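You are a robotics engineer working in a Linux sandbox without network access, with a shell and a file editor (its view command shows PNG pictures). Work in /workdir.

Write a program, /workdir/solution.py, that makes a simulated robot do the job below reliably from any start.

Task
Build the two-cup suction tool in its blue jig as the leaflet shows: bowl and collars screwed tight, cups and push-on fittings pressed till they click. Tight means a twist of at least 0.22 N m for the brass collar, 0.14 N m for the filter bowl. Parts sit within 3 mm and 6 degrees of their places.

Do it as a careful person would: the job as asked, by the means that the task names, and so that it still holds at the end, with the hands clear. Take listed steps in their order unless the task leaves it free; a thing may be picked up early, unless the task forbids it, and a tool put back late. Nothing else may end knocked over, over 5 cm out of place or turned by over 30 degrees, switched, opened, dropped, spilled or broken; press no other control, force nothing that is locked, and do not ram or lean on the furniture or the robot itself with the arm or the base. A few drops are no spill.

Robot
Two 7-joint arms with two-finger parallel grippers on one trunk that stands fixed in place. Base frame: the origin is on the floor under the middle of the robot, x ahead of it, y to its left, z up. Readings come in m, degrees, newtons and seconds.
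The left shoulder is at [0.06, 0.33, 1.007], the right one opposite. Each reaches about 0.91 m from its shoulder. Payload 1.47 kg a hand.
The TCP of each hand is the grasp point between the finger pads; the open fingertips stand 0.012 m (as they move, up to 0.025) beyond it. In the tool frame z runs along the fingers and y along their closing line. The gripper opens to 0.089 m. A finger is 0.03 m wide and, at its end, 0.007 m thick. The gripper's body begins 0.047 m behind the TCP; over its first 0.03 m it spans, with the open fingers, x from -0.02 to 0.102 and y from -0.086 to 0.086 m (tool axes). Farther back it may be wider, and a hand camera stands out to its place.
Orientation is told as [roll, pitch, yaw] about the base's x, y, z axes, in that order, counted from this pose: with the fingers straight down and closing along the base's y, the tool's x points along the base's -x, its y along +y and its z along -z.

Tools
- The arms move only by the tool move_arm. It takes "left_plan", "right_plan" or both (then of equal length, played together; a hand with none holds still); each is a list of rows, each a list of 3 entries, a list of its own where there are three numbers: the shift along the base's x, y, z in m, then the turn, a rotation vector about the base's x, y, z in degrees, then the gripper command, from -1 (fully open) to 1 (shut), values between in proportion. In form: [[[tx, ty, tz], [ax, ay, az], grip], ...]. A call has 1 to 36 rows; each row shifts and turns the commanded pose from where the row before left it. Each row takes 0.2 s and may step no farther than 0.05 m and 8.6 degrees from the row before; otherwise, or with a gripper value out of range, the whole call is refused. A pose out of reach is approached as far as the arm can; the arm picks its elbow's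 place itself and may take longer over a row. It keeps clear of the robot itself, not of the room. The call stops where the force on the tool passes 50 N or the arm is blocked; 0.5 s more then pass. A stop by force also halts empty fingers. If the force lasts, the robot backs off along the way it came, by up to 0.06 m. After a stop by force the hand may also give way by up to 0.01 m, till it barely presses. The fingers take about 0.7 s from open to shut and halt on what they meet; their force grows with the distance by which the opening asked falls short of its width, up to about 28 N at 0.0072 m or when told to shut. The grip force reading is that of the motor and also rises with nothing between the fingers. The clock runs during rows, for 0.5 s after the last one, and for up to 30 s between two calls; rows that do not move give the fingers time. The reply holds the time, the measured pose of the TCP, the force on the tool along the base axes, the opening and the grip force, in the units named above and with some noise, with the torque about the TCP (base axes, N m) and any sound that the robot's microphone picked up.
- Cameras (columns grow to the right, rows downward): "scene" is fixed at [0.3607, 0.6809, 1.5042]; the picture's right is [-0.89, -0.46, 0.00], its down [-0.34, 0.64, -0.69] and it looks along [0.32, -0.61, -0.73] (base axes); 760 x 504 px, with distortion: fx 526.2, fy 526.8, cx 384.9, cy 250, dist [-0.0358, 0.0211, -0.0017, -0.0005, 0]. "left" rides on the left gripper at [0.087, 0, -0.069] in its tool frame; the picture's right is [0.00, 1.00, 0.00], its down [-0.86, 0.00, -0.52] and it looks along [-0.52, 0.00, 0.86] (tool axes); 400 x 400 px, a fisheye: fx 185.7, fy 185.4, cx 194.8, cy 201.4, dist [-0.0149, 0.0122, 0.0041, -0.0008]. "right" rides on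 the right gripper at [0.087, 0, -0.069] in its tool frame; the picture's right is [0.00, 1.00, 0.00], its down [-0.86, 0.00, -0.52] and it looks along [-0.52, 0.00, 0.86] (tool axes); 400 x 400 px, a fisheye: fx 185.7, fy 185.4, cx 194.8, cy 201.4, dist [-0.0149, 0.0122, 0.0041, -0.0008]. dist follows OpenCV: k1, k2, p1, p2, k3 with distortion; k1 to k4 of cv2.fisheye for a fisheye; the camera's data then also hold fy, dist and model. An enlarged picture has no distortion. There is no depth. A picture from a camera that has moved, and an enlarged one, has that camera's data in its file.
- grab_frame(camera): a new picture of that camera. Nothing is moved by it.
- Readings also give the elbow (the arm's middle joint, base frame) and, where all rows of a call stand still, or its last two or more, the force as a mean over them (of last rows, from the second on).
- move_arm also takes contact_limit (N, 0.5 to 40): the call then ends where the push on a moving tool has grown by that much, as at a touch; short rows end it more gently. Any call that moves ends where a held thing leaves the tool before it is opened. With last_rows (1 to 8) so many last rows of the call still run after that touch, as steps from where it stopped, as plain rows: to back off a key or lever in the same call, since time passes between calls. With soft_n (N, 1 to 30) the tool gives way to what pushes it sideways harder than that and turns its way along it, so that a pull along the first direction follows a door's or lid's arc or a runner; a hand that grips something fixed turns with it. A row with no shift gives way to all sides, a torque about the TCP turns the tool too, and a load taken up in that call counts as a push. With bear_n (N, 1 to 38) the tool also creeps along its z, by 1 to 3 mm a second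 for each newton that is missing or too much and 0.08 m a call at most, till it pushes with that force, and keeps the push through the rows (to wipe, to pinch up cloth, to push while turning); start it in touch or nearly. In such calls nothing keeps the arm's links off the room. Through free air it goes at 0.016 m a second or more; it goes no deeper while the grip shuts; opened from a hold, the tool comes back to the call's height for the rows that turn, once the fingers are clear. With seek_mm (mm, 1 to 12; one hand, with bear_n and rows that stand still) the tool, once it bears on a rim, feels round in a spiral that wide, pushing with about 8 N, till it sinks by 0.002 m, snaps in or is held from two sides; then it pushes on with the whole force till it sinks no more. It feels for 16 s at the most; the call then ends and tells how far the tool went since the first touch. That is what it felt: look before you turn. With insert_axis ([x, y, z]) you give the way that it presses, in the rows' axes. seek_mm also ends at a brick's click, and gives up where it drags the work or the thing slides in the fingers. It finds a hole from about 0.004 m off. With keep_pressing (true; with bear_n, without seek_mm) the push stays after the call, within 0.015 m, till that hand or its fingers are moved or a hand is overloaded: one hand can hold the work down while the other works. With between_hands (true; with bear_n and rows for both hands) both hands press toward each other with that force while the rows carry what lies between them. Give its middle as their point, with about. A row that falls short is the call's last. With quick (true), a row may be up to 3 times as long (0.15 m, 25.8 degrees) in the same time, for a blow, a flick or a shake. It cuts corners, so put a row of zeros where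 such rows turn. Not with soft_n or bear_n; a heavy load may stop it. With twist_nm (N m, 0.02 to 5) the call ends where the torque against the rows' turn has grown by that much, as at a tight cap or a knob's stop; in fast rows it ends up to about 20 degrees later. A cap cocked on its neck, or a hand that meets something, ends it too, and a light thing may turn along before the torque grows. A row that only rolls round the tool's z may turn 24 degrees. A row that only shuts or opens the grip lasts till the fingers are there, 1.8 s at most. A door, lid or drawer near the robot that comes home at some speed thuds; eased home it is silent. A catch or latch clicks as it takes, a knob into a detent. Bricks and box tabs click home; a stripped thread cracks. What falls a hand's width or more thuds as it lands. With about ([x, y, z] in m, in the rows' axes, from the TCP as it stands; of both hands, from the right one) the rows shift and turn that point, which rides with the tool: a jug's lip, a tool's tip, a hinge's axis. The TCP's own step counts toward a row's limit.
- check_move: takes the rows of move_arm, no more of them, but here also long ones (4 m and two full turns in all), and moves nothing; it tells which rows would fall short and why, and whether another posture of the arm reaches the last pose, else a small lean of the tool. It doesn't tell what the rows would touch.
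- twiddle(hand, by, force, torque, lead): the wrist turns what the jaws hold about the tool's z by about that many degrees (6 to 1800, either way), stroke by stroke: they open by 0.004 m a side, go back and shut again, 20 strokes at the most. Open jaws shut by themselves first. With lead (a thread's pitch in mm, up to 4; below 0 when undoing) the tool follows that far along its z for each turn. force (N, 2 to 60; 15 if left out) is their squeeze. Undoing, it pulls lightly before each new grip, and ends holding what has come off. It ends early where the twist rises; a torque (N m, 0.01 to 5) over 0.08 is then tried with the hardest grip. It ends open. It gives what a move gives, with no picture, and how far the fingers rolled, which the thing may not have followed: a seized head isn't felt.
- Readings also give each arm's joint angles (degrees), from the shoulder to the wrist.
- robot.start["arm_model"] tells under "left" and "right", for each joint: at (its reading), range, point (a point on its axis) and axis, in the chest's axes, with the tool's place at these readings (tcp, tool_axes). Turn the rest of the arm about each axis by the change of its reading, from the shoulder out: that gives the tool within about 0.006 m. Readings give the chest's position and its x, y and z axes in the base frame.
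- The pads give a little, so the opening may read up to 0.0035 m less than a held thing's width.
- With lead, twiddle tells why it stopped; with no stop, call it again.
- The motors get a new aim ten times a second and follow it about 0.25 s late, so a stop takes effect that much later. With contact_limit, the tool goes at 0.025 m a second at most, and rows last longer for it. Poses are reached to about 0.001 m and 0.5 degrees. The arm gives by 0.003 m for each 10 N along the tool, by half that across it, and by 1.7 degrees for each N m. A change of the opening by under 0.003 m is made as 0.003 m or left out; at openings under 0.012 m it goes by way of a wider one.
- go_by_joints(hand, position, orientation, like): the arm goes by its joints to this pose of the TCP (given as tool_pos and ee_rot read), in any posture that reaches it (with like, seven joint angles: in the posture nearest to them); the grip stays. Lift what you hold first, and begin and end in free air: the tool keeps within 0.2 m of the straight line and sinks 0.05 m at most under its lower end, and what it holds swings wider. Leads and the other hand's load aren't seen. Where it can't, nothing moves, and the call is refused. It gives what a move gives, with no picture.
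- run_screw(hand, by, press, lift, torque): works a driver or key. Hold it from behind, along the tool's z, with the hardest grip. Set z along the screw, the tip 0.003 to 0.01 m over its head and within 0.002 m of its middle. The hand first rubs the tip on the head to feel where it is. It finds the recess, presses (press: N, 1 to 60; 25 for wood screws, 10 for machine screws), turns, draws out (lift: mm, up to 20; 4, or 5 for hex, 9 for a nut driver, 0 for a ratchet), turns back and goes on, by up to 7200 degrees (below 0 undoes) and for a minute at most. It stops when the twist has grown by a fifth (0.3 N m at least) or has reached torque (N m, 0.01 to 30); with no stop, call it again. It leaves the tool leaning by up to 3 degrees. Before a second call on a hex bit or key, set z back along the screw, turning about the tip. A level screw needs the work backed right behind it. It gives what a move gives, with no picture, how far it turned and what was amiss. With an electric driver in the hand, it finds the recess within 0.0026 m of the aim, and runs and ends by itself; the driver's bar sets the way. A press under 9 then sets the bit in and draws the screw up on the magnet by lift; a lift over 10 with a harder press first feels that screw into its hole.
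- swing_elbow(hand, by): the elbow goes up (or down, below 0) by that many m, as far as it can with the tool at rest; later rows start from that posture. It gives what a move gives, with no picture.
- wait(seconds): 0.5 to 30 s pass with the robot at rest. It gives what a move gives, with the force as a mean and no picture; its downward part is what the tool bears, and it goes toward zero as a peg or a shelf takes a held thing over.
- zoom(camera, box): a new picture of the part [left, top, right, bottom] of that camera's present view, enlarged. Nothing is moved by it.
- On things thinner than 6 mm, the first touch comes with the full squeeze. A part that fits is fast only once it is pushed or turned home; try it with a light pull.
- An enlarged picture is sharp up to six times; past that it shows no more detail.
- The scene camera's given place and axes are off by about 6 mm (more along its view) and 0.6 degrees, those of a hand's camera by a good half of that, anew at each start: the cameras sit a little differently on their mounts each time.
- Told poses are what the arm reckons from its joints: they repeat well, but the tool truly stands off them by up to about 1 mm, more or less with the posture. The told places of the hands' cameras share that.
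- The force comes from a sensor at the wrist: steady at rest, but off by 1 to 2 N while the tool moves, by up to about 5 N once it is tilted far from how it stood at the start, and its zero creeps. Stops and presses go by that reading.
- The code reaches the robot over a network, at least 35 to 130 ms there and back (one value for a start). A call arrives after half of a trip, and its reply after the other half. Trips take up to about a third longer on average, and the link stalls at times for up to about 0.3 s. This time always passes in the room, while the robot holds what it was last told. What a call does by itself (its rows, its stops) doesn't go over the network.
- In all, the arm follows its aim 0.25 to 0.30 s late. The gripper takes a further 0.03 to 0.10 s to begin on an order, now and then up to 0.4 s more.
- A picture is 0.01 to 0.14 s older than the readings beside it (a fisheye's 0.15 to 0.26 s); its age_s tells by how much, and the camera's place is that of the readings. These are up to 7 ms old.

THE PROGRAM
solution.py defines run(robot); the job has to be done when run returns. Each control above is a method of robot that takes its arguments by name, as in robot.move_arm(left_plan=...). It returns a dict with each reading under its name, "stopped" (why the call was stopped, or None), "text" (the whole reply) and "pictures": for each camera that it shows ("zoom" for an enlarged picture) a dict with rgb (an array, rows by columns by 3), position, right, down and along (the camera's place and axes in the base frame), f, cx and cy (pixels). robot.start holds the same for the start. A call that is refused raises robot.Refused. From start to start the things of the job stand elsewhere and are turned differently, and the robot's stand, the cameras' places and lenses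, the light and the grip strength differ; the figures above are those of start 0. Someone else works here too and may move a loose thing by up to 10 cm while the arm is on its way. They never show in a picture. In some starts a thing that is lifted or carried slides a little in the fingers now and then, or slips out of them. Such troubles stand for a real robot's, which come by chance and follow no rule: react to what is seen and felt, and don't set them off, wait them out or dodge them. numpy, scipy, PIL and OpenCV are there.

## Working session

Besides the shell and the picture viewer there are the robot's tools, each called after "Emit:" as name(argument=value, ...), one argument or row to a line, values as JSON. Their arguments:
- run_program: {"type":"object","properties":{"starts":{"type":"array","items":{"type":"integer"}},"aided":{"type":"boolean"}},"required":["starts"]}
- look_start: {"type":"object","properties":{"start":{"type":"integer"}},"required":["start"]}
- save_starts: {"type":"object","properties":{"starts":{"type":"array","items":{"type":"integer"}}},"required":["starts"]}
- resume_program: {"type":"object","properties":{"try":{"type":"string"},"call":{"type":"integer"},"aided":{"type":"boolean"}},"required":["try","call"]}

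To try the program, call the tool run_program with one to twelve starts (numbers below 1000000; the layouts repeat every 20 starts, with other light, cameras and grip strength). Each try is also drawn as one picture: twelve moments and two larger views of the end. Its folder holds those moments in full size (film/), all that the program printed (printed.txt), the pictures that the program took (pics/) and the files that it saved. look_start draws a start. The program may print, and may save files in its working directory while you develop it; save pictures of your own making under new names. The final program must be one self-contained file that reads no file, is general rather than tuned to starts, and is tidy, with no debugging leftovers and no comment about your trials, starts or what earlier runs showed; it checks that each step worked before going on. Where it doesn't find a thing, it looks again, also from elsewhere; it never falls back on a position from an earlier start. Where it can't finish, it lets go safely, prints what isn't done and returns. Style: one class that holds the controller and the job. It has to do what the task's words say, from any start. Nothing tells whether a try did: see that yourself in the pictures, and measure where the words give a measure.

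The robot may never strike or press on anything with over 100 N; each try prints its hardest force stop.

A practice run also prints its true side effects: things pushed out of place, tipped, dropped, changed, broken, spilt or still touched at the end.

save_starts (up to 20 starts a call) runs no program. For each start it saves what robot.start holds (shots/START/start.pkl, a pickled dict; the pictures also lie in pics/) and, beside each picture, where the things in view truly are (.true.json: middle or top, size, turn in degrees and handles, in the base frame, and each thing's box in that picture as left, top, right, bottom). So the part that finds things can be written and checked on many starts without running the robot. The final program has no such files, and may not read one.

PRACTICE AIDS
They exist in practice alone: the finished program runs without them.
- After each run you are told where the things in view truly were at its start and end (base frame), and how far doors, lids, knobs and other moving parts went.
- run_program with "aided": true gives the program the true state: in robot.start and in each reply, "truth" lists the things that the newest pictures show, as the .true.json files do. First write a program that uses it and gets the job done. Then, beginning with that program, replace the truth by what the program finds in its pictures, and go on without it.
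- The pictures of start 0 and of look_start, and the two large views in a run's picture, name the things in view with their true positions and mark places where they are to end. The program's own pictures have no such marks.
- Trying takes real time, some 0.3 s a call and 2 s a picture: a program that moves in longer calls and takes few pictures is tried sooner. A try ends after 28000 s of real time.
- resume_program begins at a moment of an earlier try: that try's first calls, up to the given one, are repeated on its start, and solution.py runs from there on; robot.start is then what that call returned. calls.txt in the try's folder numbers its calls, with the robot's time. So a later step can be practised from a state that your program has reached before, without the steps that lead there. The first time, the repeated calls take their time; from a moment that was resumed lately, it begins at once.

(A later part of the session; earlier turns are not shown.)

```bash
cd /workdir/dev/src; cat p6_plan.py
```

```text
    # ---- planning: which hand takes a part, how, and where to

    def yaws(self, hand, point, first=0.0, spacing=15.0):
        """The yaws of a series that a wrist can take at a point."""
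        least = heading(point - self.arms[hand].shoulder) + 15
        return np.arange(least + (first - least) % spacing, least + 330, spacing)

    def strain(self, hand, poses):
        """How hard it is for an arm to come down to poses, and how like they are to ones that went wrong."""
        low, high = self.solve(hand, np.vstack([poses, raised(poses, HOVER + 0.02)]))[1].reshape(2, -1)
        alike = [(np.abs(poses - pose) < (0.06, 0.06, 1, 25, 12)).all(1) for other, pose in self.shunned if other == hand]
        return np.maximum(low, high) + 2.5 * sum(alike)

    def way_out(self, pose):
        """The direction in which a hand leaves a pose: up, or back along its fingers from under the bar."""
        tips = pose[:3] + hand_points(40)[hand_points(40)[:, 2] > 0] @ attitude(pose).T
        bar = placed(BAR[:1], self.jig.position, self.jig.axes, 0.003)
        under = pose[2] < self.jig.position[2] - 0.01 and hidden(tips, pose[:3] + 10 * UP, bar).any()
        return -attitude(pose)[:, 2] if under else UP

    def crowding(self, pose, width, without=(), heights=(0, 0.012, 0.025, 0.04, 0.055, HOVER)):
        """How tight it is for a hand to come down to a pose: infinite where it would touch something."""
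        points, way = hand_points(round(width / MM)), self.way_out(pose)
        poses = np.array([raised(pose, height, way) for height in heights])
        if self.clearance(poses[:1], points[::5], without, MM)[0] < 0:
            return np.inf
        pads, rest = (self.clearance(poses, points[which], without).min() for which in (points[:, 2] > -0.02, points[:, 2] <= -0.02))
        if pads < 0.0002 or rest < 0.0005:
            return np.inf
        return max(1 - pads / 0.006, 0) ** 2 + 3 * max(1 - rest / 0.012, 0) ** 2 + 8 * (rest < 0.003)

    @staticmethod
    def cheapest(options, extra, most=60):
        """The option that costs least with an extra that is slow to reckon, or None."""
        best = None
        for option in sorted((o for o in options if np.isfinite(o.cost)), key=lambda o: o.cost)[:most]:
            if best and option.cost >= best.cost:
                break
            option.cost += extra(option)
            if option.cost < (best.cost if best else np.inf):
                best = option
        return best

    def approach(self, grasp, part):
        """Chooses how far the fingers open for a grasp, and tells how tight that is."""
        for spare, cost in ((0.016, 0), (0.009, 1.5)):
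            grasp.opening = grasp.width + spare
            cost += self.crowding(grasp.pose, grasp.opening, [part])
            if np.isfinite(cost):
                break
        return cost

    def grasps(self, part, tipping=False, thorough=False):
        """The best grasp of a part for each hand, each tilt and, unless it stands on a round end, each side."""
        known, standing, found = KINDS[part.kind], on_round_end(part), []
        level = [axis for axis in range(2 if tipping else 3) if abs(part.axes[2, axis]) < 0.5]
        tilts = TIPPING_TILTS if tipping else STEEP_TILTS if thorough else TILTS
        for hand in HANDS:
            groups = []
            for axis, tilt in product(level[:1] if standing else level, tilts):
                yaws = self.yaws(hand, part.position, heading(part.axes[:, axis]) + 90, 15 if standing else 180)
                skews = SKEWS if thorough and not standing else (0,)
                options = [Record(**vars(pinch(part, yaw + skew, tilt, tipping, offset)), skew=skew)
                           for yaw, skew, offset in product(yaws, skews, OFFSETS if thorough else OFFSETS[:1])
                           if offset != BY_CORNER or (abs(skew) < 20 and (standing or axis == 2 or not known.round))]
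                if tipping and abs(part.axes[2, 2]) < 0.5:
                    options = [o for o in options if o.normal[2] > 0.9 or (known.either_way and o.normal[2] < -0.9)]
                for option in options:
                    option.hand, option.part = hand, part
                    option.cost = (max(-tilt, 0) / 45) ** 2 + (0 if tipping else (tilt / 35) ** 2) + 2 * (axis == 2)
                    option.cost += bool(option.offset[0]) + 2 * option.offset[1] + (option.offset == BY_CORNER) + abs(option.skew) / 6
                groups.append(options)
            every = [option for options in groups for option in options]
            if every:
                for option, strain in zip(every, self.strain(hand, np.array([option.pose for option in every]))):
                    option.cost += strain
            found += [self.cheapest(options, lambda option: self.approach(option, part), 200) for options in groups]
        return list(filter(None, found))

    def site_poses(self, hand, site, grasp, spacing=15.0):
        """The poses at which a held part is let down on its site."""
        point, first = self.on_bar(site, site.rest).position, 0.0
        if not KINDS[site.kind].round:
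            first, spacing = heading(self.jig.axes[:, 0]) + 90 * (abs(grasp.held.axes[1, 0]) > 0.5), 180
        return setting(grasp.held, grasp.normal, point, self.yaws(hand, point, first, spacing))

    def letting_go(self, option, site, width):
        """Chooses how far above its site a part is let go, and tells what that costs."""
        slides = site.twist is None and site.entry - site.rest > 0.03
        costs = {}
        for drop in (0, 0.002, 0.008, 0.015, 0.022, 0.03) if slides else (0,):
            heights = np.arange(drop, max(site.entry - site.rest + 0.03, HOVER), 0.012)
            costs[drop] = 60 * drop + max(self.crowding(option.pose, width + spare, [site], heights) for spare in (0, 0.012))
            if costs[drop] < 60 * drop + 1:
                break
        option.drop = min(costs, key=costs.get)
        return costs[option.drop]

    def direct_move(self, part, site):
        """The best way to take an upright part straight to its site, or None."""
        def place(grasp):
            poses = self.site_poses(grasp.hand, site, grasp)
            options = [Record(pose=pose, cost=strain + abs(pose[3] - grasp.pose[3]) / 400)
                       for pose, strain in zip(poses, self.strain(grasp.hand, poses))]
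            grasp.goal = self.cheapest(options, lambda option: self.letting_go(option, site, grasp.width))
            return grasp.goal.cost if grasp.goal else np.inf

        return self.cheapest(self.grasps(part), place)

    def spots(self, part):
        """Free points on the table before and beside the jig, with what each costs."""
        x, y = np.meshgrid(np.arange(self.table.front + 0.055, self.jig.position[0] + 0.06, 0.015),
                           self.jig.position[1] + np.arange(-0.42, 0.42, 0.015))
        points = np.stack([x.ravel(), y.ravel(), np.full(x.size, self.table.z)], 1)
        room = self.gap(points[:, None] + 0.004 * UP, self.obstacles([part]), 0.075)
        costs = 4 * (1 - room / 0.075) ** 2 + 8 * points[:, 1] ** 2 + 4 * np.maximum(points[:, 0] - 0.6, 0)
        costs += 8 * np.maximum(1 - (points[:, 0] - self.table.front) / 0.16, 0) ** 2
        costs += 2 * np.linalg.norm(points - middle(part), axis=1)
        costs[room < KINDS[part.kind].girth.max() / 2 + 0.016] = np.inf
        chosen = []
        while np.isfinite(costs).any() and len(chosen) < 16:
            chosen.append((points[costs.argmin()], costs.min()))
            costs[np.linalg.norm(points - chosen[-1][0], axis=1) < 0.045] = np.inf
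        return chosen

    def outlook(self, part, instead, site):
        """What it would cost to get on with a part that rested elsewhere."""
        loose, self.loose = self.loose, [part] + [other for other in self.loose if other is not instead]
        if upright(part):
            costs = [move.cost for move in filter(None, [self.direct_move(part, site)])]
        else:
            later = 5 if abs(part.axes[2, 2]) < 0.5 else 15
            costs = [later + grasp.cost for grasp in self.grasps(part, True)]
        self.loose = loose
        return min(costs, default=40)

    def staging_move(self, grasps, site):
        """The best way to put a part down on the table, so that it can be got on with, or None."""
        options, outlooks = [], {}
        spots = self.spots(grasps[0].part) if grasps else []
        for grasp in sorted(grasps, key=lambda grasp: grasp.cost)[:5]:
            trials = [(index, yaw) for index, (point, _) in enumerate(spots) for yaw in self.yaws(grasp.hand, point, spacing=20)]
            if not trials:
                continue
            indices, yaws = map(np.array, zip(*trials))
            poses = setting(grasp.held, grasp.normal, np.array([spots[i][0] for i in indices]), yaws)
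            for index, pose, strain in zip(indices, poses, self.strain(grasp.hand, poses)):
                result = in_room(grasp.held, pose[:3], attitude(pose))
                facing = 0 if KINDS[result.kind].either_way else 1 + result.axes[0, 2]
                cost = grasp.cost + spots[index][1] + strain + facing + abs(pose[3] - grasp.pose[3]) / 400
                options.append(Record(grasp=grasp, pose=pose, result=result, index=index, cost=cost))

        def extra(option):
            grasp, result = option.grasp, option.result
            cost = self.crowding(option.pose, grasp.width + 0.014, [grasp.part])
            key = (option.index, *np.round(result.axes[2]), 0 if on_round_end(result) else round(option.pose[3]))
            if np.isfinite(cost) and key not in outlooks:
                outlooks[key] = self.outlook(result, grasp.part, site) if len(outlooks) < 8 else np.inf
            return cost + outlooks.get(key, np.inf)

        best = self.cheapest(options, extra, 400)
        if best:
            best.grasp.goal, best.grasp.cost = best, best.cost
        return best and best.grasp

    def leanings(self, part):
        """The hands, yaws and tilts in which the shut fingertips best get near a part's top."""
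        top, found = np.append(middle(part)[:2], top_of(solids_of(part)[0])), {}
        for hand, aside in product(HANDS, ((0, 0, 0), (0.012, 0, 0), (0, 0.02, 0), (0, -0.02, 0))):
            poses = touching(top + aside, 0, self.yaws(hand, top, spacing=7.5), range(-40, 75, 5))
            for pose, strain in zip(poses, self.strain(hand, poses)):
                if np.isfinite(strain) and not np.isfinite(found.get((hand, *pose[3:]), np.inf)):
                    found[hand, pose[3], pose[4]] = strain + self.crowding(pose, 0, [part])
        return sorted((key for key in found if np.isfinite(found[key])), key=found.get)[:120]

    def shoving(self, part):
        """The best way to shove a part with the shut fingers toward where a hand can take it, or None."""
        points, solids, leanings = self.cargo(part), self.obstacles([part]), self.leanings(part)
        moves = []
        for far, angle in product((0.025, 0.05, 0.09), range(0, 360, 15) if leanings else ()):
            way = far * turn([0, 0, angle])[:, 0]
            room = self.gap(points + np.linspace(0, 1, 12)[:, None, None] * way, solids, 0.004)
            if room.min() >= min(room[0], 0.002) - 0.0005 and room[-1] > 0.001 and self.on_table(middle(part) + way, 0.05):
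                beside = abs((middle(part) + way - self.jig.position) @ self.jig.axes[:, 1])
                moves.append(Record(part=part, way=way, opening=0, cost=20 * far + 50 * max(0.24 - beside, 0)))

        def blocking(touch):
            poses = between(touch.pose, touch.end, 0.008)[::-1]
            cost = self.crowding(touch.pose, 0, [part]) + self.crowding(touch.end, 0, [part])
            return cost if np.isfinite(cost) and all(np.isfinite(self.crowding(p, 0, [part], (0,))) for p in poses) else np.inf

        def extra(move):
            touches = []
            for hand in {key[0] for key in leanings}:
                poses = np.array([behind(points, unit(move.way), *key[1:], share) for key in leanings if key[0] == hand
                                  for share in (0.15, 0.45, 0.72)])
                ends = raised(poses, 1, move.way + GAP * unit(move.way))
                costs = np.maximum(self.strain(hand, poses), self.strain(hand, ends)) + np.tile((0, 1, 3), len(poses) // 3)
                costs += 4 * (1 - np.abs(attitude(poses)[..., 1] @ unit(move.way)))
                touches += [Record(hand=hand, pose=pose, end=end, cost=cost) for pose, end, cost in zip(poses, ends, costs)]
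            touch = self.cheapest(touches, blocking, 150)
            if touch is None:
                return np.inf
            move.hand, move.pose, move.end = touch.hand, touch.pose, touch.end
            moved_on = shifted(part, np.append(move.way / MM, (0, 0, 0)), part.position)
            loose, self.loose = self.loose, [other for other in self.loose if other is not part]
            outlook, self.loose = min([grasp.cost for grasp in self.grasps(moved_on)] + [20]), loose
            return touch.cost / 2 + outlook

        return self.cheapest(moves, extra, 80)

    def relocation(self, part, site):
        """The best way to bring a part as it rests to a better spot, or None."""
        grasps = self.grasps(part)
        if min((grasp.cost for grasp in grasps), default=np.inf) > 6:
            grasps = self.grasps(part, thorough=True)
        return self.staging_move(grasps, site) or self.shoving(part)

    def next_move(self, part, site):
        """The next transfer that brings a part nearer to its site, or None."""
        if leans(part):
            return self.relocation(part, site)
        best = self.direct_move(part, site) if upright(part) else self.staging_move(self.grasps(part, True), site)
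        if best and best.cost < (6 if upright(part) else 11):
            return best
        other = self.relocation(part, site)
        return other if other and (not best or other.cost < best.cost - 1) else best

    def look_ahead(self):
        """Marks the newly found parts that will be hard to get at once the steps before theirs are done."""
        loose, steps, self.steps = self.loose, self.steps, leaflet_steps()
        for sites in self.steps:
            for part in loose:
                if part.kind == sites[0].kind and not hasattr(part, "urgency"):
                    part.urgency = 3 * (min((grasp.cost for grasp in self.grasps(part)), default=np.inf) > 6)
            self.loose = [part for part in self.loose if part.kind != sites[0].kind]
            for site in sites:
                site.foot = site.seat
        self.loose, self.steps = loose, steps

    def stroke(self, site):
        """The hand and the row of poses with which a threaded part is turned farthest, or None."""
        part, options = self.on_bar(site, site.rest), []
        for hand, tilt in product(HANDS, TILTS):
            grasp = pinch(part, 0, tilt)
            poses = self.site_poses(hand, site, grasp, 10)[::-1]
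            strain = self.strain(hand, poses)
            options.append(Record(hand=hand, grasp=grasp, poses=poses, strain=strain,
                                  cost=20 / max((strain < 3).sum(), 1e-9) + abs(tilt) / 30))

        def shortening(option):
            heights = (site.seat - site.rest, 0, 0.02)
            free = [strain < 3 and self.crowding(pose, option.grasp.width + 0.01, [site], heights) < 2
                    for pose, strain in zip(option.poses, option.strain)]
            ends = np.flatnonzero(np.diff([False, *free, False])).reshape(-1, 2)
            first, last = max(ends, key=lambda end: end[1] - end[0], default=(0, 0))
            option.poses = option.poses[first:last]
            return 20 / (last - first) - 20 / len(np.flatnonzero(option.strain < 3)) if last - first > 3 else np.inf

        return self.cheapest(options, shortening)

    def push(self, site):
        """The hand and the pose with which the fingertips bear on a part's top, or None."""
        part, options = self.on_bar(site, site.foot), []
        block = solids_of(part)[0]
        for hand in HANDS:
            poses = touching(block.centre + block.half[2] * UP, site.tips, self.yaws(hand, part.position), TILTS)
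            options += [Record(hand=hand, pose=pose, cost=strain + (pose[4] / 20) ** 2 + 0.5 * self.arms[hand].parked
                               + abs(pose[3] - self.pose(hand)[3]) / 400) for pose, strain in zip(poses, self.strain(hand, poses))]
        return self.cheapest(options, lambda option: self.crowding(option.pose, site.tips, [site]), 150)
```

```bash
cd /workdir/dev/src; cat p7_act.py
```

```text
    # ---- handling: picking up, putting down, fitting, pressing and screwing

    def lower(self, hand, level, pace=0.0015):
        """Lets the tool down to a height or till it touches; tells whether it met nothing."""
        return self.shift(hand, min(level - self.pose(hand)[2], 0) * UP, pace, contact_limit=5)

    def hover(self, hand, pose, opening):
        """Brings an empty hand above a pose, its fingers at an opening."""
        narrower = opening < self.width(hand)
        if narrower:
            self.grip(hand, opening)
        self.travel(hand, raised(pose, HOVER, self.way_out(pose)))
        self.arms[hand].way = self.way_out(pose)
        if not narrower:
            self.grip(hand, opening)

    def rise(self, hand, height=HOVER):
        """Lifts a hand the way it came; an empty one goes on when the fingers only leave what they touched."""
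        goal = raised(self.pose(hand), height, self.arms[hand].way)
        while not self.line(hand, goal, 0.02):
            if self.arms[hand].load is not None or "left the tool" not in self.now["stopped"]:
                raise RuntimeError(f"the {hand} hand was stopped as it rose: {self.now['stopped']}")

    def bear_down(self, hand, most, enough):
        """Presses straight down, a little harder each time, up to a force or till it is enough.

        The arm's give would take the tool outward; it is kept over its spot as by a soft spring.
        The robot lets off after a call that leaves it far behind its aim, so the end is one long push.
        """
        start = self.tool(hand)[0]
        aim, inward = start, unit((self.arms[hand].shoulder - start) * (1, 1, 0))
        while not enough() and self.felt(hand)[0, 2] < most and aim[2] > start[2] - 0.05:
            place, force = self.tool(hand)[0], self.felt(hand)[0]
            nudge = (0.7 * (start - place) + force / 3000) * (1, 1, 0) + 0.002 * (0.2 * inward - UP)
            if place[2] - aim[2] > 0.027:
                nudge = (aim - place) * (most / max(force[2], most / 2) - 1)
            if not self.shift(hand, nudge, 0.003):
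                return
            aim = aim + nudge
            self.note("bear", (self.tool(hand)[0] - start) / MM, self.felt(hand)[0])
        self.shift(hand, self.tool(hand)[0] - aim, 0.01)

    def holding(self, hand):
        arm = self.arms[hand]
        return self.width(hand) > arm.opening + 0.0015 and self.now[hand + "_finger_force"] > 4

    def check_grip(self, hand):
        if not self.holding(hand):
            raise RuntimeError(f"the {self.arms[hand].load.kind} has left the fingers")

    def clasp(self, hand, kind, width, slack=0.0):
        """Shuts the fingers on a part, and checks that they hold something of its width, or less by a slack."""
        self.grip(hand, width - slack - KINDS[kind].squeeze)
        if not self.holding(hand) or not -0.004 - slack < self.width(hand) + KINDS[kind].give - width < 0.004:
            self.grip(hand, width + 0.012)
            raise RuntimeError(f"the fingers did not close on the {kind}")

    def look_again(self, move):
        """Looks at a part from above; tells by how much it has turned, or None if it no longer lies as planned."""
        part, planned = move.part, copy(move.part)
        self.hover(move.hand, move.pose, move.opening)
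        if not self.on_bench(part):
            return 0.0
        part.weight = 0.0
        self.take_in(self.zoom(move.hand, self.square(middle(part), 0.06)))
        if not any(part is other for other in self.loose) or part.kind != planned.kind:
            return None
        if np.abs(part.axes[2]) @ np.abs(planned.axes[2]) < 0.9 or upright(part) != upright(planned):
            return None
        if on_round_end(part):
            return 0.0
        axis = np.abs(planned.axes.T @ attitude(move.pose)[:, 1]).argmax()
        twist = wrap(2 * (heading(part.axes[:, axis]) - heading(planned.axes[:, axis]))) / 2
        return twist if abs(twist) < 15 else None

    def on_bench(self, part):
        """Whether a loose part rests on the table, not on the jig."""
        return middle(part)[2] - lift_of(part.kind, part.axes[2]) < self.table.z + 0.005

    def pick(self, move):
        """Lifts a part; tells whether it still lay as planned."""
        hand, part, twist = move.hand, move.part, self.look_again(move)
        if twist is None:
            return False
        grasp = pinch(part, move.pose[3] + twist, move.pose[4], move.tipping, move.offset)
        flipped = not KINDS[part.kind].either_way and abs(grasp.normal[2] - move.normal[2]) > 0.5
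        if flipped or not np.isfinite(self.crowding(grasp.pose, move.opening, [part])):
            return False
        others = [other for other in self.loose if other is not part]
        self.line(hand, raised(grasp.pose, 0.05, self.arms[hand].way))
        self.line(hand, grasp.pose, 0.005, contact_limit=6)
        if self.pose(hand)[2] > grasp.pose[2] + 0.003:
            self.rise(hand)
            raise RuntimeError(f"the fingers met something on their way down to the {part.kind}")
        self.loose = others
        self.clasp(hand, part.kind, grasp.width, grasp.width - slimmest(part.kind) if move.skew else 0)
        self.arms[hand].load, self.arms[hand].move, move.normal = in_hand(part, *self.tool(hand)), move, grasp.normal
        self.rise(hand, LIFT if self.on_bench(part) else HOVER)
        return True

    def shove(self, move):
        """Pushes a part along with the shut fingers; tells whether it lay as planned and has moved."""
        hand, part, before = move.hand, move.part, middle(move.part)
        twist = self.look_again(move)
        pose, end = (raised(pose, 1, middle(part) - before) for pose in (move.pose, move.end))
        if twist is None or not np.isfinite(self.crowding(pose, move.opening, [part])):
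            return False
        self.line(hand, raised(pose, 0.04, self.arms[hand].way))
        if self.line(hand, pose, 0.005, contact_limit=5):
            self.line(hand, end, 0.004, contact_limit=10)
            self.shift(hand, -min((self.pose(hand) - pose)[:3] @ unit(move.way), GAP) * unit(move.way))
        self.rise(hand)
        part.weight = 0.0
        self.look_at(before + move.way)
        return all(np.linalg.norm(middle(other) - before) > 0.01 for other in self.loose)

    def round_load(self, hand):
        """Points round the held part, with room for it to have slid."""
        return np.vstack([skin(s, 0.02) for s in solids_of(in_room(self.arms[hand].load, *self.tool(hand)), margin=0.01)])

    def check_load(self, hand, view):
        """Measures in a picture how the part sits in the fingers; tells whether it has slid far."""
        arm = self.arms[hand]
        self.check_grip(hand)
        body, axes = in_room(arm.load, *view.tool), view.tool[1]
        pivot = middle(body)

        def where(edge, change):
            return pixels(view, moved(edge.points, change, pivot, axes))

        edge = self.edges(view, solids_of(body, "look"))
        blunt = Record(view=view, normals=edge.normals * view.f * MM / np.linalg.norm(pivot - view.position) / 3)
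        scores = self.contrast(blunt, pixels(view, edge.points + (SLIDES[:, :3] * MM @ axes.T)[:, None])).mean(1)
        sizes = np.linalg.norm(SLIDES, axis=1)
        best = (scores * (1 - sizes / 200)).argmax()
        self.note("slide", SLIDES[best], scores[best] / scores[sizes < 4.1].max())
        if scores[best] > 1.24 * scores[sizes < 4.1].max():
            arm.load = in_hand(shifted(body, SLIDES[best], pivot, axes), *view.tool)
            return True
        start = self.search(edge, where, np.array([(x, y, 0, 0, 0, 0) for x, y in product(range(-4, 5), (-1, 0, 1))]))
        change, share = self.fit([edge], where, [3, 1.5, 0.3, 0, 1, 0], start, (3, 2, 2, 1.5))
        self.note("load", body.kind, change, share)
        trust = 1 if share > 0.55 and np.linalg.norm(change) > 2.5 else 0.4 * (share > 0.45)
        arm.load = in_hand(shifted(body, trust * change, pivot, axes), *view.tool)
        return False

    def check_bar(self, view):
        """Measures in a picture where the bar is as its hand sees it."""
        load, parts = self.arms[view.hand].load, self.mounted()
        solids = solids_of(self.jig, "look") + [s for part in parts for s in solids_of(part, "look")]
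        others = placed(STAND, self.jig.position, self.jig.axes)
        others += [] if load is None else solids_of(in_room(load, *view.tool), margin=0.001)

        def where(edge, change):
            return pixels(view, moved(edge.points, change, self.jig.position))

        edge = self.edges(view, solids, others)
        starts = [self.search(edge, where, np.pad(grid(span, 0.8, 2), ((0, 0), (0, 4)))) for span in (0, 1.6, 4, 8)]
        change, share = max((self.fit([edge], where, [3, 3, 0.2, 0, 0, 0], start, (3, 2, 2, 1.5))
                             for start in np.unique(starts, axis=0)), key=lambda fitted: fitted[1])
        self.note("bar", len(edge.points), change, share)
        if share > 0.5:
            self.jig = self.arms[view.hand].jig = shifted(self.jig, change * (1, 1, 0, 0, 0, 0), self.jig.position)

    def put_down(self, move):
        """Sets the held part on the table; one that was leaning falls over and has to be found anew."""
        hand, arm, normal, yaw = move.hand, self.arms[move.hand], move.normal, move.goal.pose[3]
        point = np.append(middle(move.goal.result)[:2], self.table.z)
        self.travel(hand, raised(setting(arm.load, normal, point, [yaw])[0], LIFT))
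        self.check_load(hand, self.zoom(hand, self.round_load(hand)))
        pose = setting(arm.load, normal, point, [yaw])[0]
        if self.line(hand, raised(pose, 0.004), 0.003, contact_limit=5):
            self.lower(hand, pose[2] - 0.01, 0.001)
        self.check_grip(hand)
        short = self.pose(hand)[2] - pose[2]
        if short > 0.018:
            self.rise(hand)
            raise RuntimeError(f"something is in the way where the {arm.load.kind} is to be put down")
        part = in_room(arm.load, *self.tool(hand))
        part.position, part.weight, part.urgency = part.position - short * UP, 0.0, 0
        self.let_go(hand, 0.014)
        self.loose, self.last_seen = self.loose + ([] if leans(part) else [part]), middle(part)
        self.rise(hand)

    def let_go(self, hand, spare):
        arm = self.arms[hand]
        self.grip(hand, (self.width(hand) if arm.load is None else arm.move.width) + spare)
        arm.load = None

    def sight(self, hand, site, above):
        """Looks at the held part and at its pin, from a pose just short of the pin."""
        load, axes = self.arms[hand].load, attitude(above)
        pin = drum(7, (-6, 0))
        pin.centre += self.on_bar(site, site.entry if site.kind != "bowl" else 0.009).position
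        before = [up * UP + far * turn([0, 0, angle]) @ (-1, 0, 0)
                  for up, angle, far in product((0, 0.02), (0, 30, -30), (0.075, 0.055))]
        backed = [0.01 * UP - far * axes[:, 2] for far in (0.03, 0.045, 0.06, 0.08)] + [0.06 * UP]
        for step in before + backed:
            pose, eye = above + np.append(step, (0, 0)), above[:3] + step + axes @ CAMERA_AT
            solids = solids_of(in_room(load, pose[:3], axes), margin=0.002) + placed(hand_solids(self.width(hand))[5:], pose[:3], axes)
            seen = not hidden(skin(pin, 0.007), eye, solids).any() and unit(pin.centre - eye) @ axes @ CAMERA_AXES[:, 2] > 0.7
            if (seen or step is backed[-1]) and self.clearance(pose[None], self.outline(hand))[0] > 0.008:
                if self.travel(hand, pose, must=False):
                    break
        else:
            raise RuntimeError(f"the {hand} arm cannot bring the {site.kind} over its place")
        self.note("sight", step)
        if self.check_load(hand, self.zoom(hand, self.round_load(hand))):
            raise RuntimeError(f"the {site.kind} has slid in the fingers")
        self.check_bar(self.zoom(hand, np.vstack([self.square(pin.centre, 0.025), self.square(pin.centre - 0.02 * UP, 0.025)])))

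    def aim(self, hand, point):
        """Brings the middle of the held part over a point, at its present height."""
        for _ in range(3):
            miss = (point - middle(in_room(self.arms[hand].load, *self.tool(hand)))) * (1, 1, 0)
            if np.linalg.norm(miss) < 0.0002:
                break
            self.shift(hand, miss)

    def sink(self, hand, level, entry):
        """Lowers a held part over a pin, with a gentle push where it catches; tells how much is left."""
        stages = ((entry - 0.004, 0.0012), (level + 0.003, 0.005), (level - 0.002, 0.0012))
        while True:
            free = all(self.lower(hand, stop, pace) for stop, pace in stages if stop < self.pose(hand)[2])
            caught = self.pose(hand)[2]
            self.note("sink", free, (caught - level) / MM, self.felt(hand)[0])
            if free or caught < level + 0.001:
                break
            self.bear_down(hand, 10, lambda: self.pose(hand)[2] < max(caught - 0.003, level))
            if self.pose(hand)[2] > caught - 0.002:
                break
        return self.pose(hand)[2] - level

    def fit_on(self, move, site):
        """Lets the held part down on its pin and leaves it there."""
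        hand, arm, yaw = move.hand, self.arms[move.hand], move.goal.pose[3]
        depth = site.entry - site.rest
        clear, top = depth + 0.007, depth

        def goal():
            return setting(arm.load, move.normal, self.on_bar(site, site.rest).position, [yaw])[0]

        self.sight(hand, site, raised(goal(), clear))
        self.travel(hand, raised(goal(), clear))
        self.tare(hand)
        self.clicked = False
        for offset in PECKS:
            self.aim(hand, self.on_bar(site, 0).position + offset)
            left = self.sink(hand, goal()[2] + move.goal.drop, goal()[2] + depth)
            self.check_grip(hand)
            top = max(top, left + move.goal.drop)
            if left < max(top - site.bite - move.goal.drop, 0.0017):
                break
            self.shift(hand, (goal()[2] + top + 0.003 - self.pose(hand)[2]) * UP, 0.005)
        else:
            raise RuntimeError(f"the {site.kind} does not go over its pin")
        self.let_go(hand, 0.012)
        site.foot = site.rest
        self.rise(hand, max(HOVER, clear + 0.006))
        if not (site.click and self.clicked):
            self.inspect(hand, site)

    def come_down(self, hand, site, pose, opening):
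        """Brings the open fingers over a mounted part, corrected by a look at it; tells the new pose."""
        before = self.on_bar(site, site.foot)
        self.hover(hand, pose, opening)
        self.check_bar(self.zoom(hand, self.square(middle(before), 0.04)))
        pose = pose + np.append(self.on_bar(site, site.foot).position - before.position, (0, 0))
        self.line(hand, raised(pose, 0.03))
        self.tare(hand)
        return pose

    def press(self, site):
        """Presses a part down with the fingertips: a push fit till it clicks, another part gently."""
        push = self.push(site)
        if push is None:
            raise RuntimeError(f"no hand can press the {site.kind}")
        hand, pose = push.hand, self.come_down(push.hand, site, push.pose, site.tips)
        level = pose[2] + site.rest - site.foot
        self.line(hand, raised(pose, 0.004), 0.005, contact_limit=5)
        self.sink(hand, level, pose[2])
        if site.click:
            self.bear_down(hand, 43, lambda: self.clicked or self.pose(hand)[2] < level - 0.012)
        self.rise(hand)
        if site.click and not self.clicked:
            raise RuntimeError(f"the {site.kind} did not click")
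        site.foot = site.seat
        if not site.click:
            self.inspect(hand, site)

    def screw(self, site):
        """Turns a threaded part down, stroke by stroke, till it takes the twist.

        It turns fast under the robot's guard, and in small steps once that has felt a twist.
        """
        stroke = self.stroke(site)
        if stroke is None:
            raise RuntimeError(f"no hand can turn the {site.kind}")
        hand, width, first, last = stroke.hand, stroke.grasp.width, stroke.poses[0, 3], stroke.poses[-1, 3]
        self.come_down(hand, site, raised(stroke.poses[0], site.foot - site.rest), width + 0.012)
        axis, lead = self.on_bar(site, 0).position, (site.rest - site.seat) / site.run
        idle, twists, wary = [], [], 0

        def twist():
            force, torque = self.felt(hand)
            return torque[2] + np.cross(self.tool(hand)[0] - axis, force)[2]

        def tight():
            return len(twists) > 2 and np.mean(twists[-3:]) > site.twist

        for _ in range(int((site.run + 540) / (first - last)) + 2):
            yaws = np.linspace(self.pose(hand)[3], first, int(abs(first - self.pose(hand)[3]) / 8) + 2)[1:]
            poses = setting(stroke.grasp.held, UP, axis + site.foot * UP, yaws)
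            if not (self.move(hand, poses) if idle else self.line(hand, poses[-1], 0.005, contact_limit=6)):
                raise RuntimeError(f"the fingers met something beside the {site.kind}")
            idle = idle[-5:] + [twist()]
            self.clasp(hand, site.kind, width)
            seating = -0.0005 * UP
            while self.pose(hand)[3] > last + 2.5 and not tight():
                yaw, give = self.pose(hand)[3], self.felt(hand)[0] * (1, 1, 0) / 9000
                axis += give
                pace = 2 if wary else 4 if site.foot < site.seat + 150 * lead else 8
                count = 1 if wary else int(np.ceil(min(yaw - last, 140) / pace))
                pace = min(pace, (yaw - last) / count)
                rows = [((give + seating) / count - pace * lead * UP, -pace * UP)] * count
                about = ((axis - self.tool(hand)[0]) * (1, 1, 0)).tolist()
                free = self.play(hand, rows, about=about, **({} if wary else {"twist_nm": 0.13}))
                self.arms[hand].yaw, seating = yaw - count * pace / 2, 0 * UP
                site.foot = max(site.foot - (yaw - self.pose(hand)[3]) * lead, site.seat)
                twists = twists + [twist() - np.mean(idle)] if wary else []
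                wary = 6 if not free or np.mean(twists[-3:] or 0) > 0.06 else max(wary - 1, 0)
                self.note("turn", self.pose(hand)[3], (site.foot - site.seat) / lead, twist() - np.mean(idle), self.felt(hand)[0], free)
            self.grip(hand, width + 0.012)
            idle.append(twist())
            if tight():
                break
        self.rise(hand)
        if not tight():
            raise RuntimeError(f"the {site.kind} does not come tight")
        early, site.foot = site.foot > site.seat + 0.002, site.seat
        if early:
            self.inspect(hand, site)

    def measure(self, view, site):
        """The share of a mounted part's edges that a picture shows, and the height of its foot there."""
        others = solids_of(self.jig, "look") + [s for other in self.mounted([site]) for s in solids_of(other, "look")]
        spread, found = [0.7, 0.7, 2, 0, 0, 2 * (not KINDS[site.kind].round)], [(0.0, site.foot)]

        def where(edge, change):
            return pixels(view, moved(edge.points, change, middle(part)))

        for level in np.arange(site.foot, site.entry + 0.003, 0.002):
            part = self.on_bar(site, level)
            edge = self.edges(view, solids_of(part, "look"), others)
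            if len(edge.points) > 30:
                change, share = self.fit([edge], where, spread, reaches=(4, 3, 2, 1.5))
                found.append((share - 0.04 * np.linalg.norm(change[:2]) - 0.15 * (level > site.foot), level + change[2] * MM))
        return max(found)

    def examine(self, hand, site, stances):
        """The best share of a mounted part's edges that looks from some sides show, and the height of its foot."""
        part, looks = self.on_bar(site, site.foot), [(0.0, site.foot)]
        corners = np.vstack([self.square(part.position, 0.035), self.square(part.position + 0.04 * UP, 0.03)])
        for bearings in stances:
            if bearings is None or self.look_aslant(hand, middle(part), bearings):
                view = self.zoom(hand, corners)
                if bearings:
                    self.check_bar(view)
                looks.append(self.measure(view, site))
                share, level = looks[-1]
                self.note("inspect", site.kind, share, (level - site.foot) / MM)
                if share > 0.53 and level < site.foot + 0.003:
                    return share, site.foot
        share, level = max(looks)
        return share, level if level > site.foot + 0.003 else site.foot

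    def inspect(self, hand, site):
        """Looks whether a part sits on its pin as low as it should; in doubt, also from other sides."""
        part, (share, level) = self.on_bar(site, site.foot), self.examine(hand, site, (None, *FLANKS))
        if share > 0.42:
            site.foot = level
        elif site.foot >= site.rest:
            site.foot, self.last_seen = None, part.position
            if site.entry - site.rest < 0.04:
                part.weight, part.urgency = 0.0, 1
                self.loose.append(part)
            raise RuntimeError(f"the {site.kind} does not sit well on its pin")
```

```bash
cd /workdir/dev/src; cat p8_job.py; cd /workdir; grep -n "" runs/057_start108/notes.txt | tail -50 | cut -c1-240
```

```text
    # ---- the job

    def get_bearings(self):
        """Finds the jig, the leaflet and the table's edge, and how both hand cameras sit."""
        for hand in HANDS * 2:
            with suppress(self.robot.Refused):
                self.park(hand)
        stances = (("left", 0.70, 0.06), ("right", 0.70, 0.0), ("left", 0.62, 0.28), ("right", 0.62, -0.2))
        for hand, x, y in stances:
            point = np.array([x, y, self.table.z])
            if self.look_down(hand, point, 0.46):
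                overview = self.zoom(hand, self.square(point, 0.42))
                self.jig = self.jig or self.find_jig(overview)
                self.leaflet = self.jig and self.find_leaflet(overview)
                if self.leaflet:
                    break
        if self.jig is None:
            raise RuntimeError("the jig is not to be seen")
        self.table.front = self.find_front(overview)
        self.table.sides = self.jig.position[1] + np.array([-0.71, 0.71])
        for hand in sorted(HANDS, key=lambda hand: hand != overview.hand):
            self.calibrate(hand)
            if hand == overview.hand:
                self.table.front = self.find_front(self.corrected(overview, self.arms[hand].eye))
                self.leaflet = self.find_leaflet(overview) or self.leaflet
            list(self.survey(hand))

    def nearest_first(self, point):
        """The empty hands, the one nearer to a point first."""
        hands = [hand for hand in HANDS if self.arms[hand].load is None]
        return sorted(hands, key=lambda hand: np.linalg.norm(point - self.arms[hand].shoulder))

    def look_at(self, point, hands=None, bearings=(150, 180, 210)):
        """Takes in the table round a point from above, with the nearer hand if it can; tells the view."""
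        point = np.append(point[:2], self.table.z)
        for hand in hands or self.nearest_first(point):
            if self.look_down(hand, point, 0.36, bearings):
                view = self.zoom(hand, self.square(point, 0.17))
                self.take_in(view)
                return view
        return None

    def survey(self, hand, offset=0.0, bearings=(150, 180, 210)):
        """Takes in a hand's half of the table, view by view."""
        side = 1 if hand == "left" else -1
        for x, y in ((0.09, 0.13), (0.09, 0.42), (-0.14, 0.42), (-0.14, 0.14)):
            yield self.look_at(self.jig.position + (x, side * (y + offset), 0), [hand], bearings)

    def round_jig(self):
        """Takes in both halves of the jig, and the table beside them, from several sides."""
        for along, bearings in product((0.08, -0.08), ((20, 35), (325, 340), *FLANKS)):
            point = self.jig.position + self.jig.axes @ (0, along, -0.04)
            hand = self.nearest_first(point)[0]
            if self.look_aslant(hand, point, bearings):
                view = self.zoom(hand, self.square(point, 0.11))
                self.take_in(view)
                yield view

    def choose(self, sites):
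        """A loose part for one of a step's open sites, and that site."""
        wanted = [site for site in sites if site.foot is None]
        parts = sorted((part for part in self.loose if part.kind == wanted[0].kind), key=lambda part: -part.weight)
        parts = sorted(parts[:len(wanted)], key=lambda part: -(part.position @ self.jig.axes[:, 1]))
        if len(parts) == len(wanted):
            pairs = list(zip(parts, wanted))
        else:
            pairs = list(product(parts, wanted))
        return sorted(pairs, key=lambda pair: np.linalg.norm(pair[0].position - self.on_bar(pair[1], 0).position))

    def missing(self):
        """The kinds of which fewer parts are known than there are."""
        known = [body.kind for body in self.loose + self.mounted()]
        return [kind for kind, count in COUNTS.items() if known.count(kind) < count]

    def check_pins(self, kind):
        """Looks whether a part has dropped onto the pin that it is due on."""
        for site in next(sites for sites in self.steps if not all(site.done for site in sites)):
            if site.kind == kind and site.foot is None and kind in self.missing():
                site.foot, share, level = site.rest, 0.0, None
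                with suppress(RuntimeError, self.robot.Refused):
                    share, level = self.examine(self.nearest_first(self.on_bar(site, 0).position)[0], site, FLANKS)
                site.foot = level if share > 0.55 else None

    def hunting_views(self, kind):
        """Looks round where a part was last seen, at the pins, all over the table and round the jig."""
        near, self.last_seen = self.last_seen, None
        if near is not None:
            yield self.look_at(near)
            yield self.check_pins(kind)
        for hand in HANDS:
            yield from self.survey(hand)
        if near is None:
            yield self.check_pins(kind)
        yield from self.round_jig()
        for (offset, bearings), hand in product(((-0.12, (60, 90, 270, 300)), (0.08, (30, 330))), HANDS):
            yield from self.survey(hand, offset, bearings)

    def hunt(self, kind):
        """Looks for a part till it is found; tells whether it was."""
        sightings = []
        for view in self.hunting_views(kind):
            if view and kind in self.missing():
                self.search_jig(view, kind, sightings)
            if kind not in self.missing():
                return True
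        self.sought.add(kind)
        return False

    def advance(self, sites):
        """Does the next thing that a step of the leaflet needs."""
        for site in sites:
            if site.foot is not None and not site.done:
                if site.twist:
                    self.screw(site)
                elif site.click and self.clicked:
                    site.foot = site.seat
                elif site.click or site.foot > site.seat:
                    self.press(site)
                site.done, self.clicked = site.foot == site.seat, False
                return
        for kind in COUNTS:
            if kind in self.missing() and kind not in self.sought and self.hunt(kind):
                return
        self.look_ahead()
        for part in [part for part in self.loose if part.urgency]:
            site = next((site for later in self.steps for site in later if site.kind == part.kind and not site.done), None)
            move = site and self.relocation(part, site)
            part.urgency = part.urgency - 1 if move else 0
            if move:
                return self.transfer(move, site)
        pairs = self.choose(sites)
        for part, site in pairs:
            move = self.next_move(part, site)
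            if move:
                return self.transfer(move, site)
        if pairs:
            self.look_at(pairs[0][0].position)
            raise RuntimeError(f"no hand can take the {sites[0].kind}")
        if not self.hunt(sites[0].kind):
            raise RuntimeError(f"no loose {sites[0].kind} is to be seen")

    def transfer(self, move, site):
        """Takes or shoves a part to another spot on the table, or takes it to its site."""
        self.last_seen = middle(move.part)
        self.note("move", move.hand, move.part.kind, move.pose, move.way if hasattr(move, "way") else move.goal.pose, move.cost)
        if not (self.shove(move) if hasattr(move, "way") else self.pick(move)):
            self.shunned.append((move.hand, move.pose))
        elif hasattr(move, "way"):
            return
        elif hasattr(move.goal, "result"):
            self.put_down(move)
        else:
            self.fit_on(move, site)

    def free_hands(self, site):
        """Backs the hands off after a trouble, and puts down what they still hold."""
        for hand, arm in self.arms.items():
            if arm.parked:
                continue
            if arm.load is not None and not self.holding(hand):
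                arm.load, self.last_seen = None, self.tool(hand)[0]
            if arm.load is None and self.holding(hand):
                self.let_go(hand, 0.02)
            for _ in range(3):
                if self.clearance(self.pose(hand)[None], self.outline(hand))[0] < 0.012:
                    self.rise(hand, 0.05)
            if arm.load is not None:
                arm.move.held, arm.move.cost = arm.load, 0.0
                if self.staging_move([arm.move], site) is None:
                    raise RuntimeError(f"there is no place to put the {arm.load.kind} down")
                self.put_down(arm.move)

    def recover(self, sites):
        """Gets ready to try again in another way, with a new look at a part that is half mounted."""
        self.shunned += [self.errand] if self.errand else []
        self.free_hands(sites[0])
        for site in sites:
            if site.foot is not None and not site.done:
                self.inspect(self.errand[0], site)

    def carry_out(self, sites):
        """Works at a step of the leaflet till it is done, through troubles."""
        troubles, troubled, self.shunned = 0, False, []
        for _ in range(45):
            try:
                if troubled:
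                    self.recover(sites)
                troubled = False
                self.advance(sites)
            except (RuntimeError, self.robot.Refused) as trouble:
                self.note("TROUBLE", trouble)
                troubles, troubled = troubles + 1, True
                if troubles > 7:
                    raise
            if all(site.done for site in sites):
                return
        raise RuntimeError(f"the {sites[0].kind} keeps getting away")

    def unseated(self, hand):
        """Whether the bar, as a hand last saw it, lies farther from its seat in the jig than its play allows."""
        return np.linalg.norm(self.arms[hand].seat - self.arms[hand].jig.position) > 0.004

    def reseat(self, site):
        """Takes the tool by a mounted part and draws it toward its seat in the jig."""
        stroke = self.stroke(site)
        if stroke is None:
            return
        hand, width = stroke.hand, stroke.grasp.width
        pose = self.come_down(hand, site, stroke.poses[len(stroke.poses) // 2], width + 0.02)
        miss = self.arms[hand].seat - self.jig.position
        if self.unseated(hand) and self.line(hand, pose, 0.005, contact_limit=6):
            self.grip(hand, width - KINDS[site.kind].squeeze)
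            for _ in range(15):
                if (pose[:3] + miss - self.tool(hand)[0]) @ miss > 0 and self.felt(hand)[0] @ unit(miss) > -11:
                    self.shift(hand, 0.002 * unit(miss))
            self.grip(hand, width + 0.02)
        self.rise(hand)

    def check_seat(self):
        """Looks whether the bar still lies in its seat, and brings it back if not."""
        for site in [*self.steps[-1], *self.steps[-1], None]:
            hand = self.errand[0]
            if self.look_aslant(hand, self.jig.position, (150, 180, 210)):
                self.check_bar(self.zoom(hand, self.square(self.jig.position, 0.08)))
            if not self.unseated(hand):
                return
            if site is None:
                raise RuntimeError("the bar does not lie in its seat in the jig")
            self.reseat(site)

    def withdraw(self):
        """Puts down what the hands may hold and brings them clear, as far as that can be done."""
        for action in [lambda: self.free_hands(self.steps[0][0])] * 2 + [lambda hand=hand: self.park(hand) for hand in HANDS]:
            try:
                action()
            except (RuntimeError, self.robot.Refused) as trouble:
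                print(f"While withdrawing: {trouble}.")

    def build(self):
        """Does the whole job, and tells what is left undone."""
        try:
            if self.jig is None:
                self.get_bearings()
            for sites in self.steps:
                if not all(site.done for site in sites):
                    self.carry_out(sites)
            self.check_seat()
            verdict = "The suction tool is built."
        except (RuntimeError, self.robot.Refused) as trouble:
            undone = [site.kind for sites in self.steps for site in sites if not site.done]
            verdict = f"Giving up: {trouble}. Not done: {', '.join(undone + ['the check of the whole'])}."
        self.withdraw()
        print(verdict)
1:23 36 register left 0.885 [-2.42  -3.242 -0.     0.     0.     0.025  1.668 -0.038  0.647 -0.17   0.029 -0.03 ] 0.265
2:23 36 register left 0.889 [-0.003 -0.008  0.     0.     0.     0.006  1.658 -0.035  0.653 -0.169  0.032 -0.036] 0.251
3:32 51 MISFIND 11 bush brass collar [-8.598 -8.568  7.   ] 0.587 0.303
4:57 82 register right 0.87 [-1.873  0.115  0.    -0.     0.     0.263 -0.09  -1.678 -0.881  0.056  0.223 -0.482] 0.249
5:57 82 register right 0.869 [-0.006 -0.004  0.     0.    -0.    -0.011 -0.087 -1.688 -0.869  0.055  0.221 -0.471] 0.246
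6:70 104 advance filter 15
7:70 104 HUNT collar [ 0.77  -0.279  0.746]
8:94 140 HUNTED True [([0.575, 0.416, 0.746], 0), ([0.771, -0.28, 0.746], 0)]
9:94 140 advance filter 15
10:94 140 move left filter [  0.825   0.262   0.779 180.     20.   ] [  0.676   0.05    0.854 195.     20.   ] 0.703
11:106 167 sight [-0.075  0.     0.   ]
12:107 167 slide [ 0  0 -1  0  0  0] 0.9952421
13:107 167 load filter [-0.323  0.418 -0.404  0.     0.086  0.   ] 0.738
14:107 167 inhand 32 [-0.3  0.3 -0.2] 0
15:108 167 bar 860 [-0.055 -0.156 -0.581  0.     0.     0.   ] 0.892
16:108 167 barerr [0.4 0. ]
17:115 177 sink False 11.906 [-0.4   -0.     0.202]
18:116 177 bear [-0.5 -0.1 -2.4] [ 0.7    0.2   -0.099]
19:117 178 bear [-0.5  0.2 -3.2] [-0.2  0.3  0.2]
20:120 182 sink True 0.106 [-1.5  0.9  3.2]
21:123 184 inspect filter 0.798 1.034
22:123 184 advance filter 14
23:123 184 advance bowl 14
24:123 184 move right bowl [  0.774  -0.018   0.769 230.208  20.   ] [  0.575  -0.053   0.769 120.     20.   ] 11.074
25:137 212 slide [-1  0  1  0  0  0] 1.0
26:137 212 load bowl [ 0.316  1.071  0.128  0.    -0.086  0.   ] 0.92
27:137 212 inhand 36 [ 0.4 -0.   0.8] 1
28:141 219 advance bowl 14
29:141 219 move right bowl [  0.565  -0.062   0.769 209.809  45.   ] [  0.574  -0.043   0.776 280.    -45.   ] 2.573
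30:150 233 TROUBLE the right arm has no clear way
31:150 233 TROUBLE the right arm has no clear way
32:150 233 TROUBLE the right arm has no clear way
33:150 233 TROUBLE the right arm has no clear way
34:150 233 TROUBLE the right arm has no clear way
35:150 233 TROUBLE the right arm has no clear way
36:150 233 TROUBLE the right arm has no clear way
37:150 233 TROUBLE the right arm has no clear way
```

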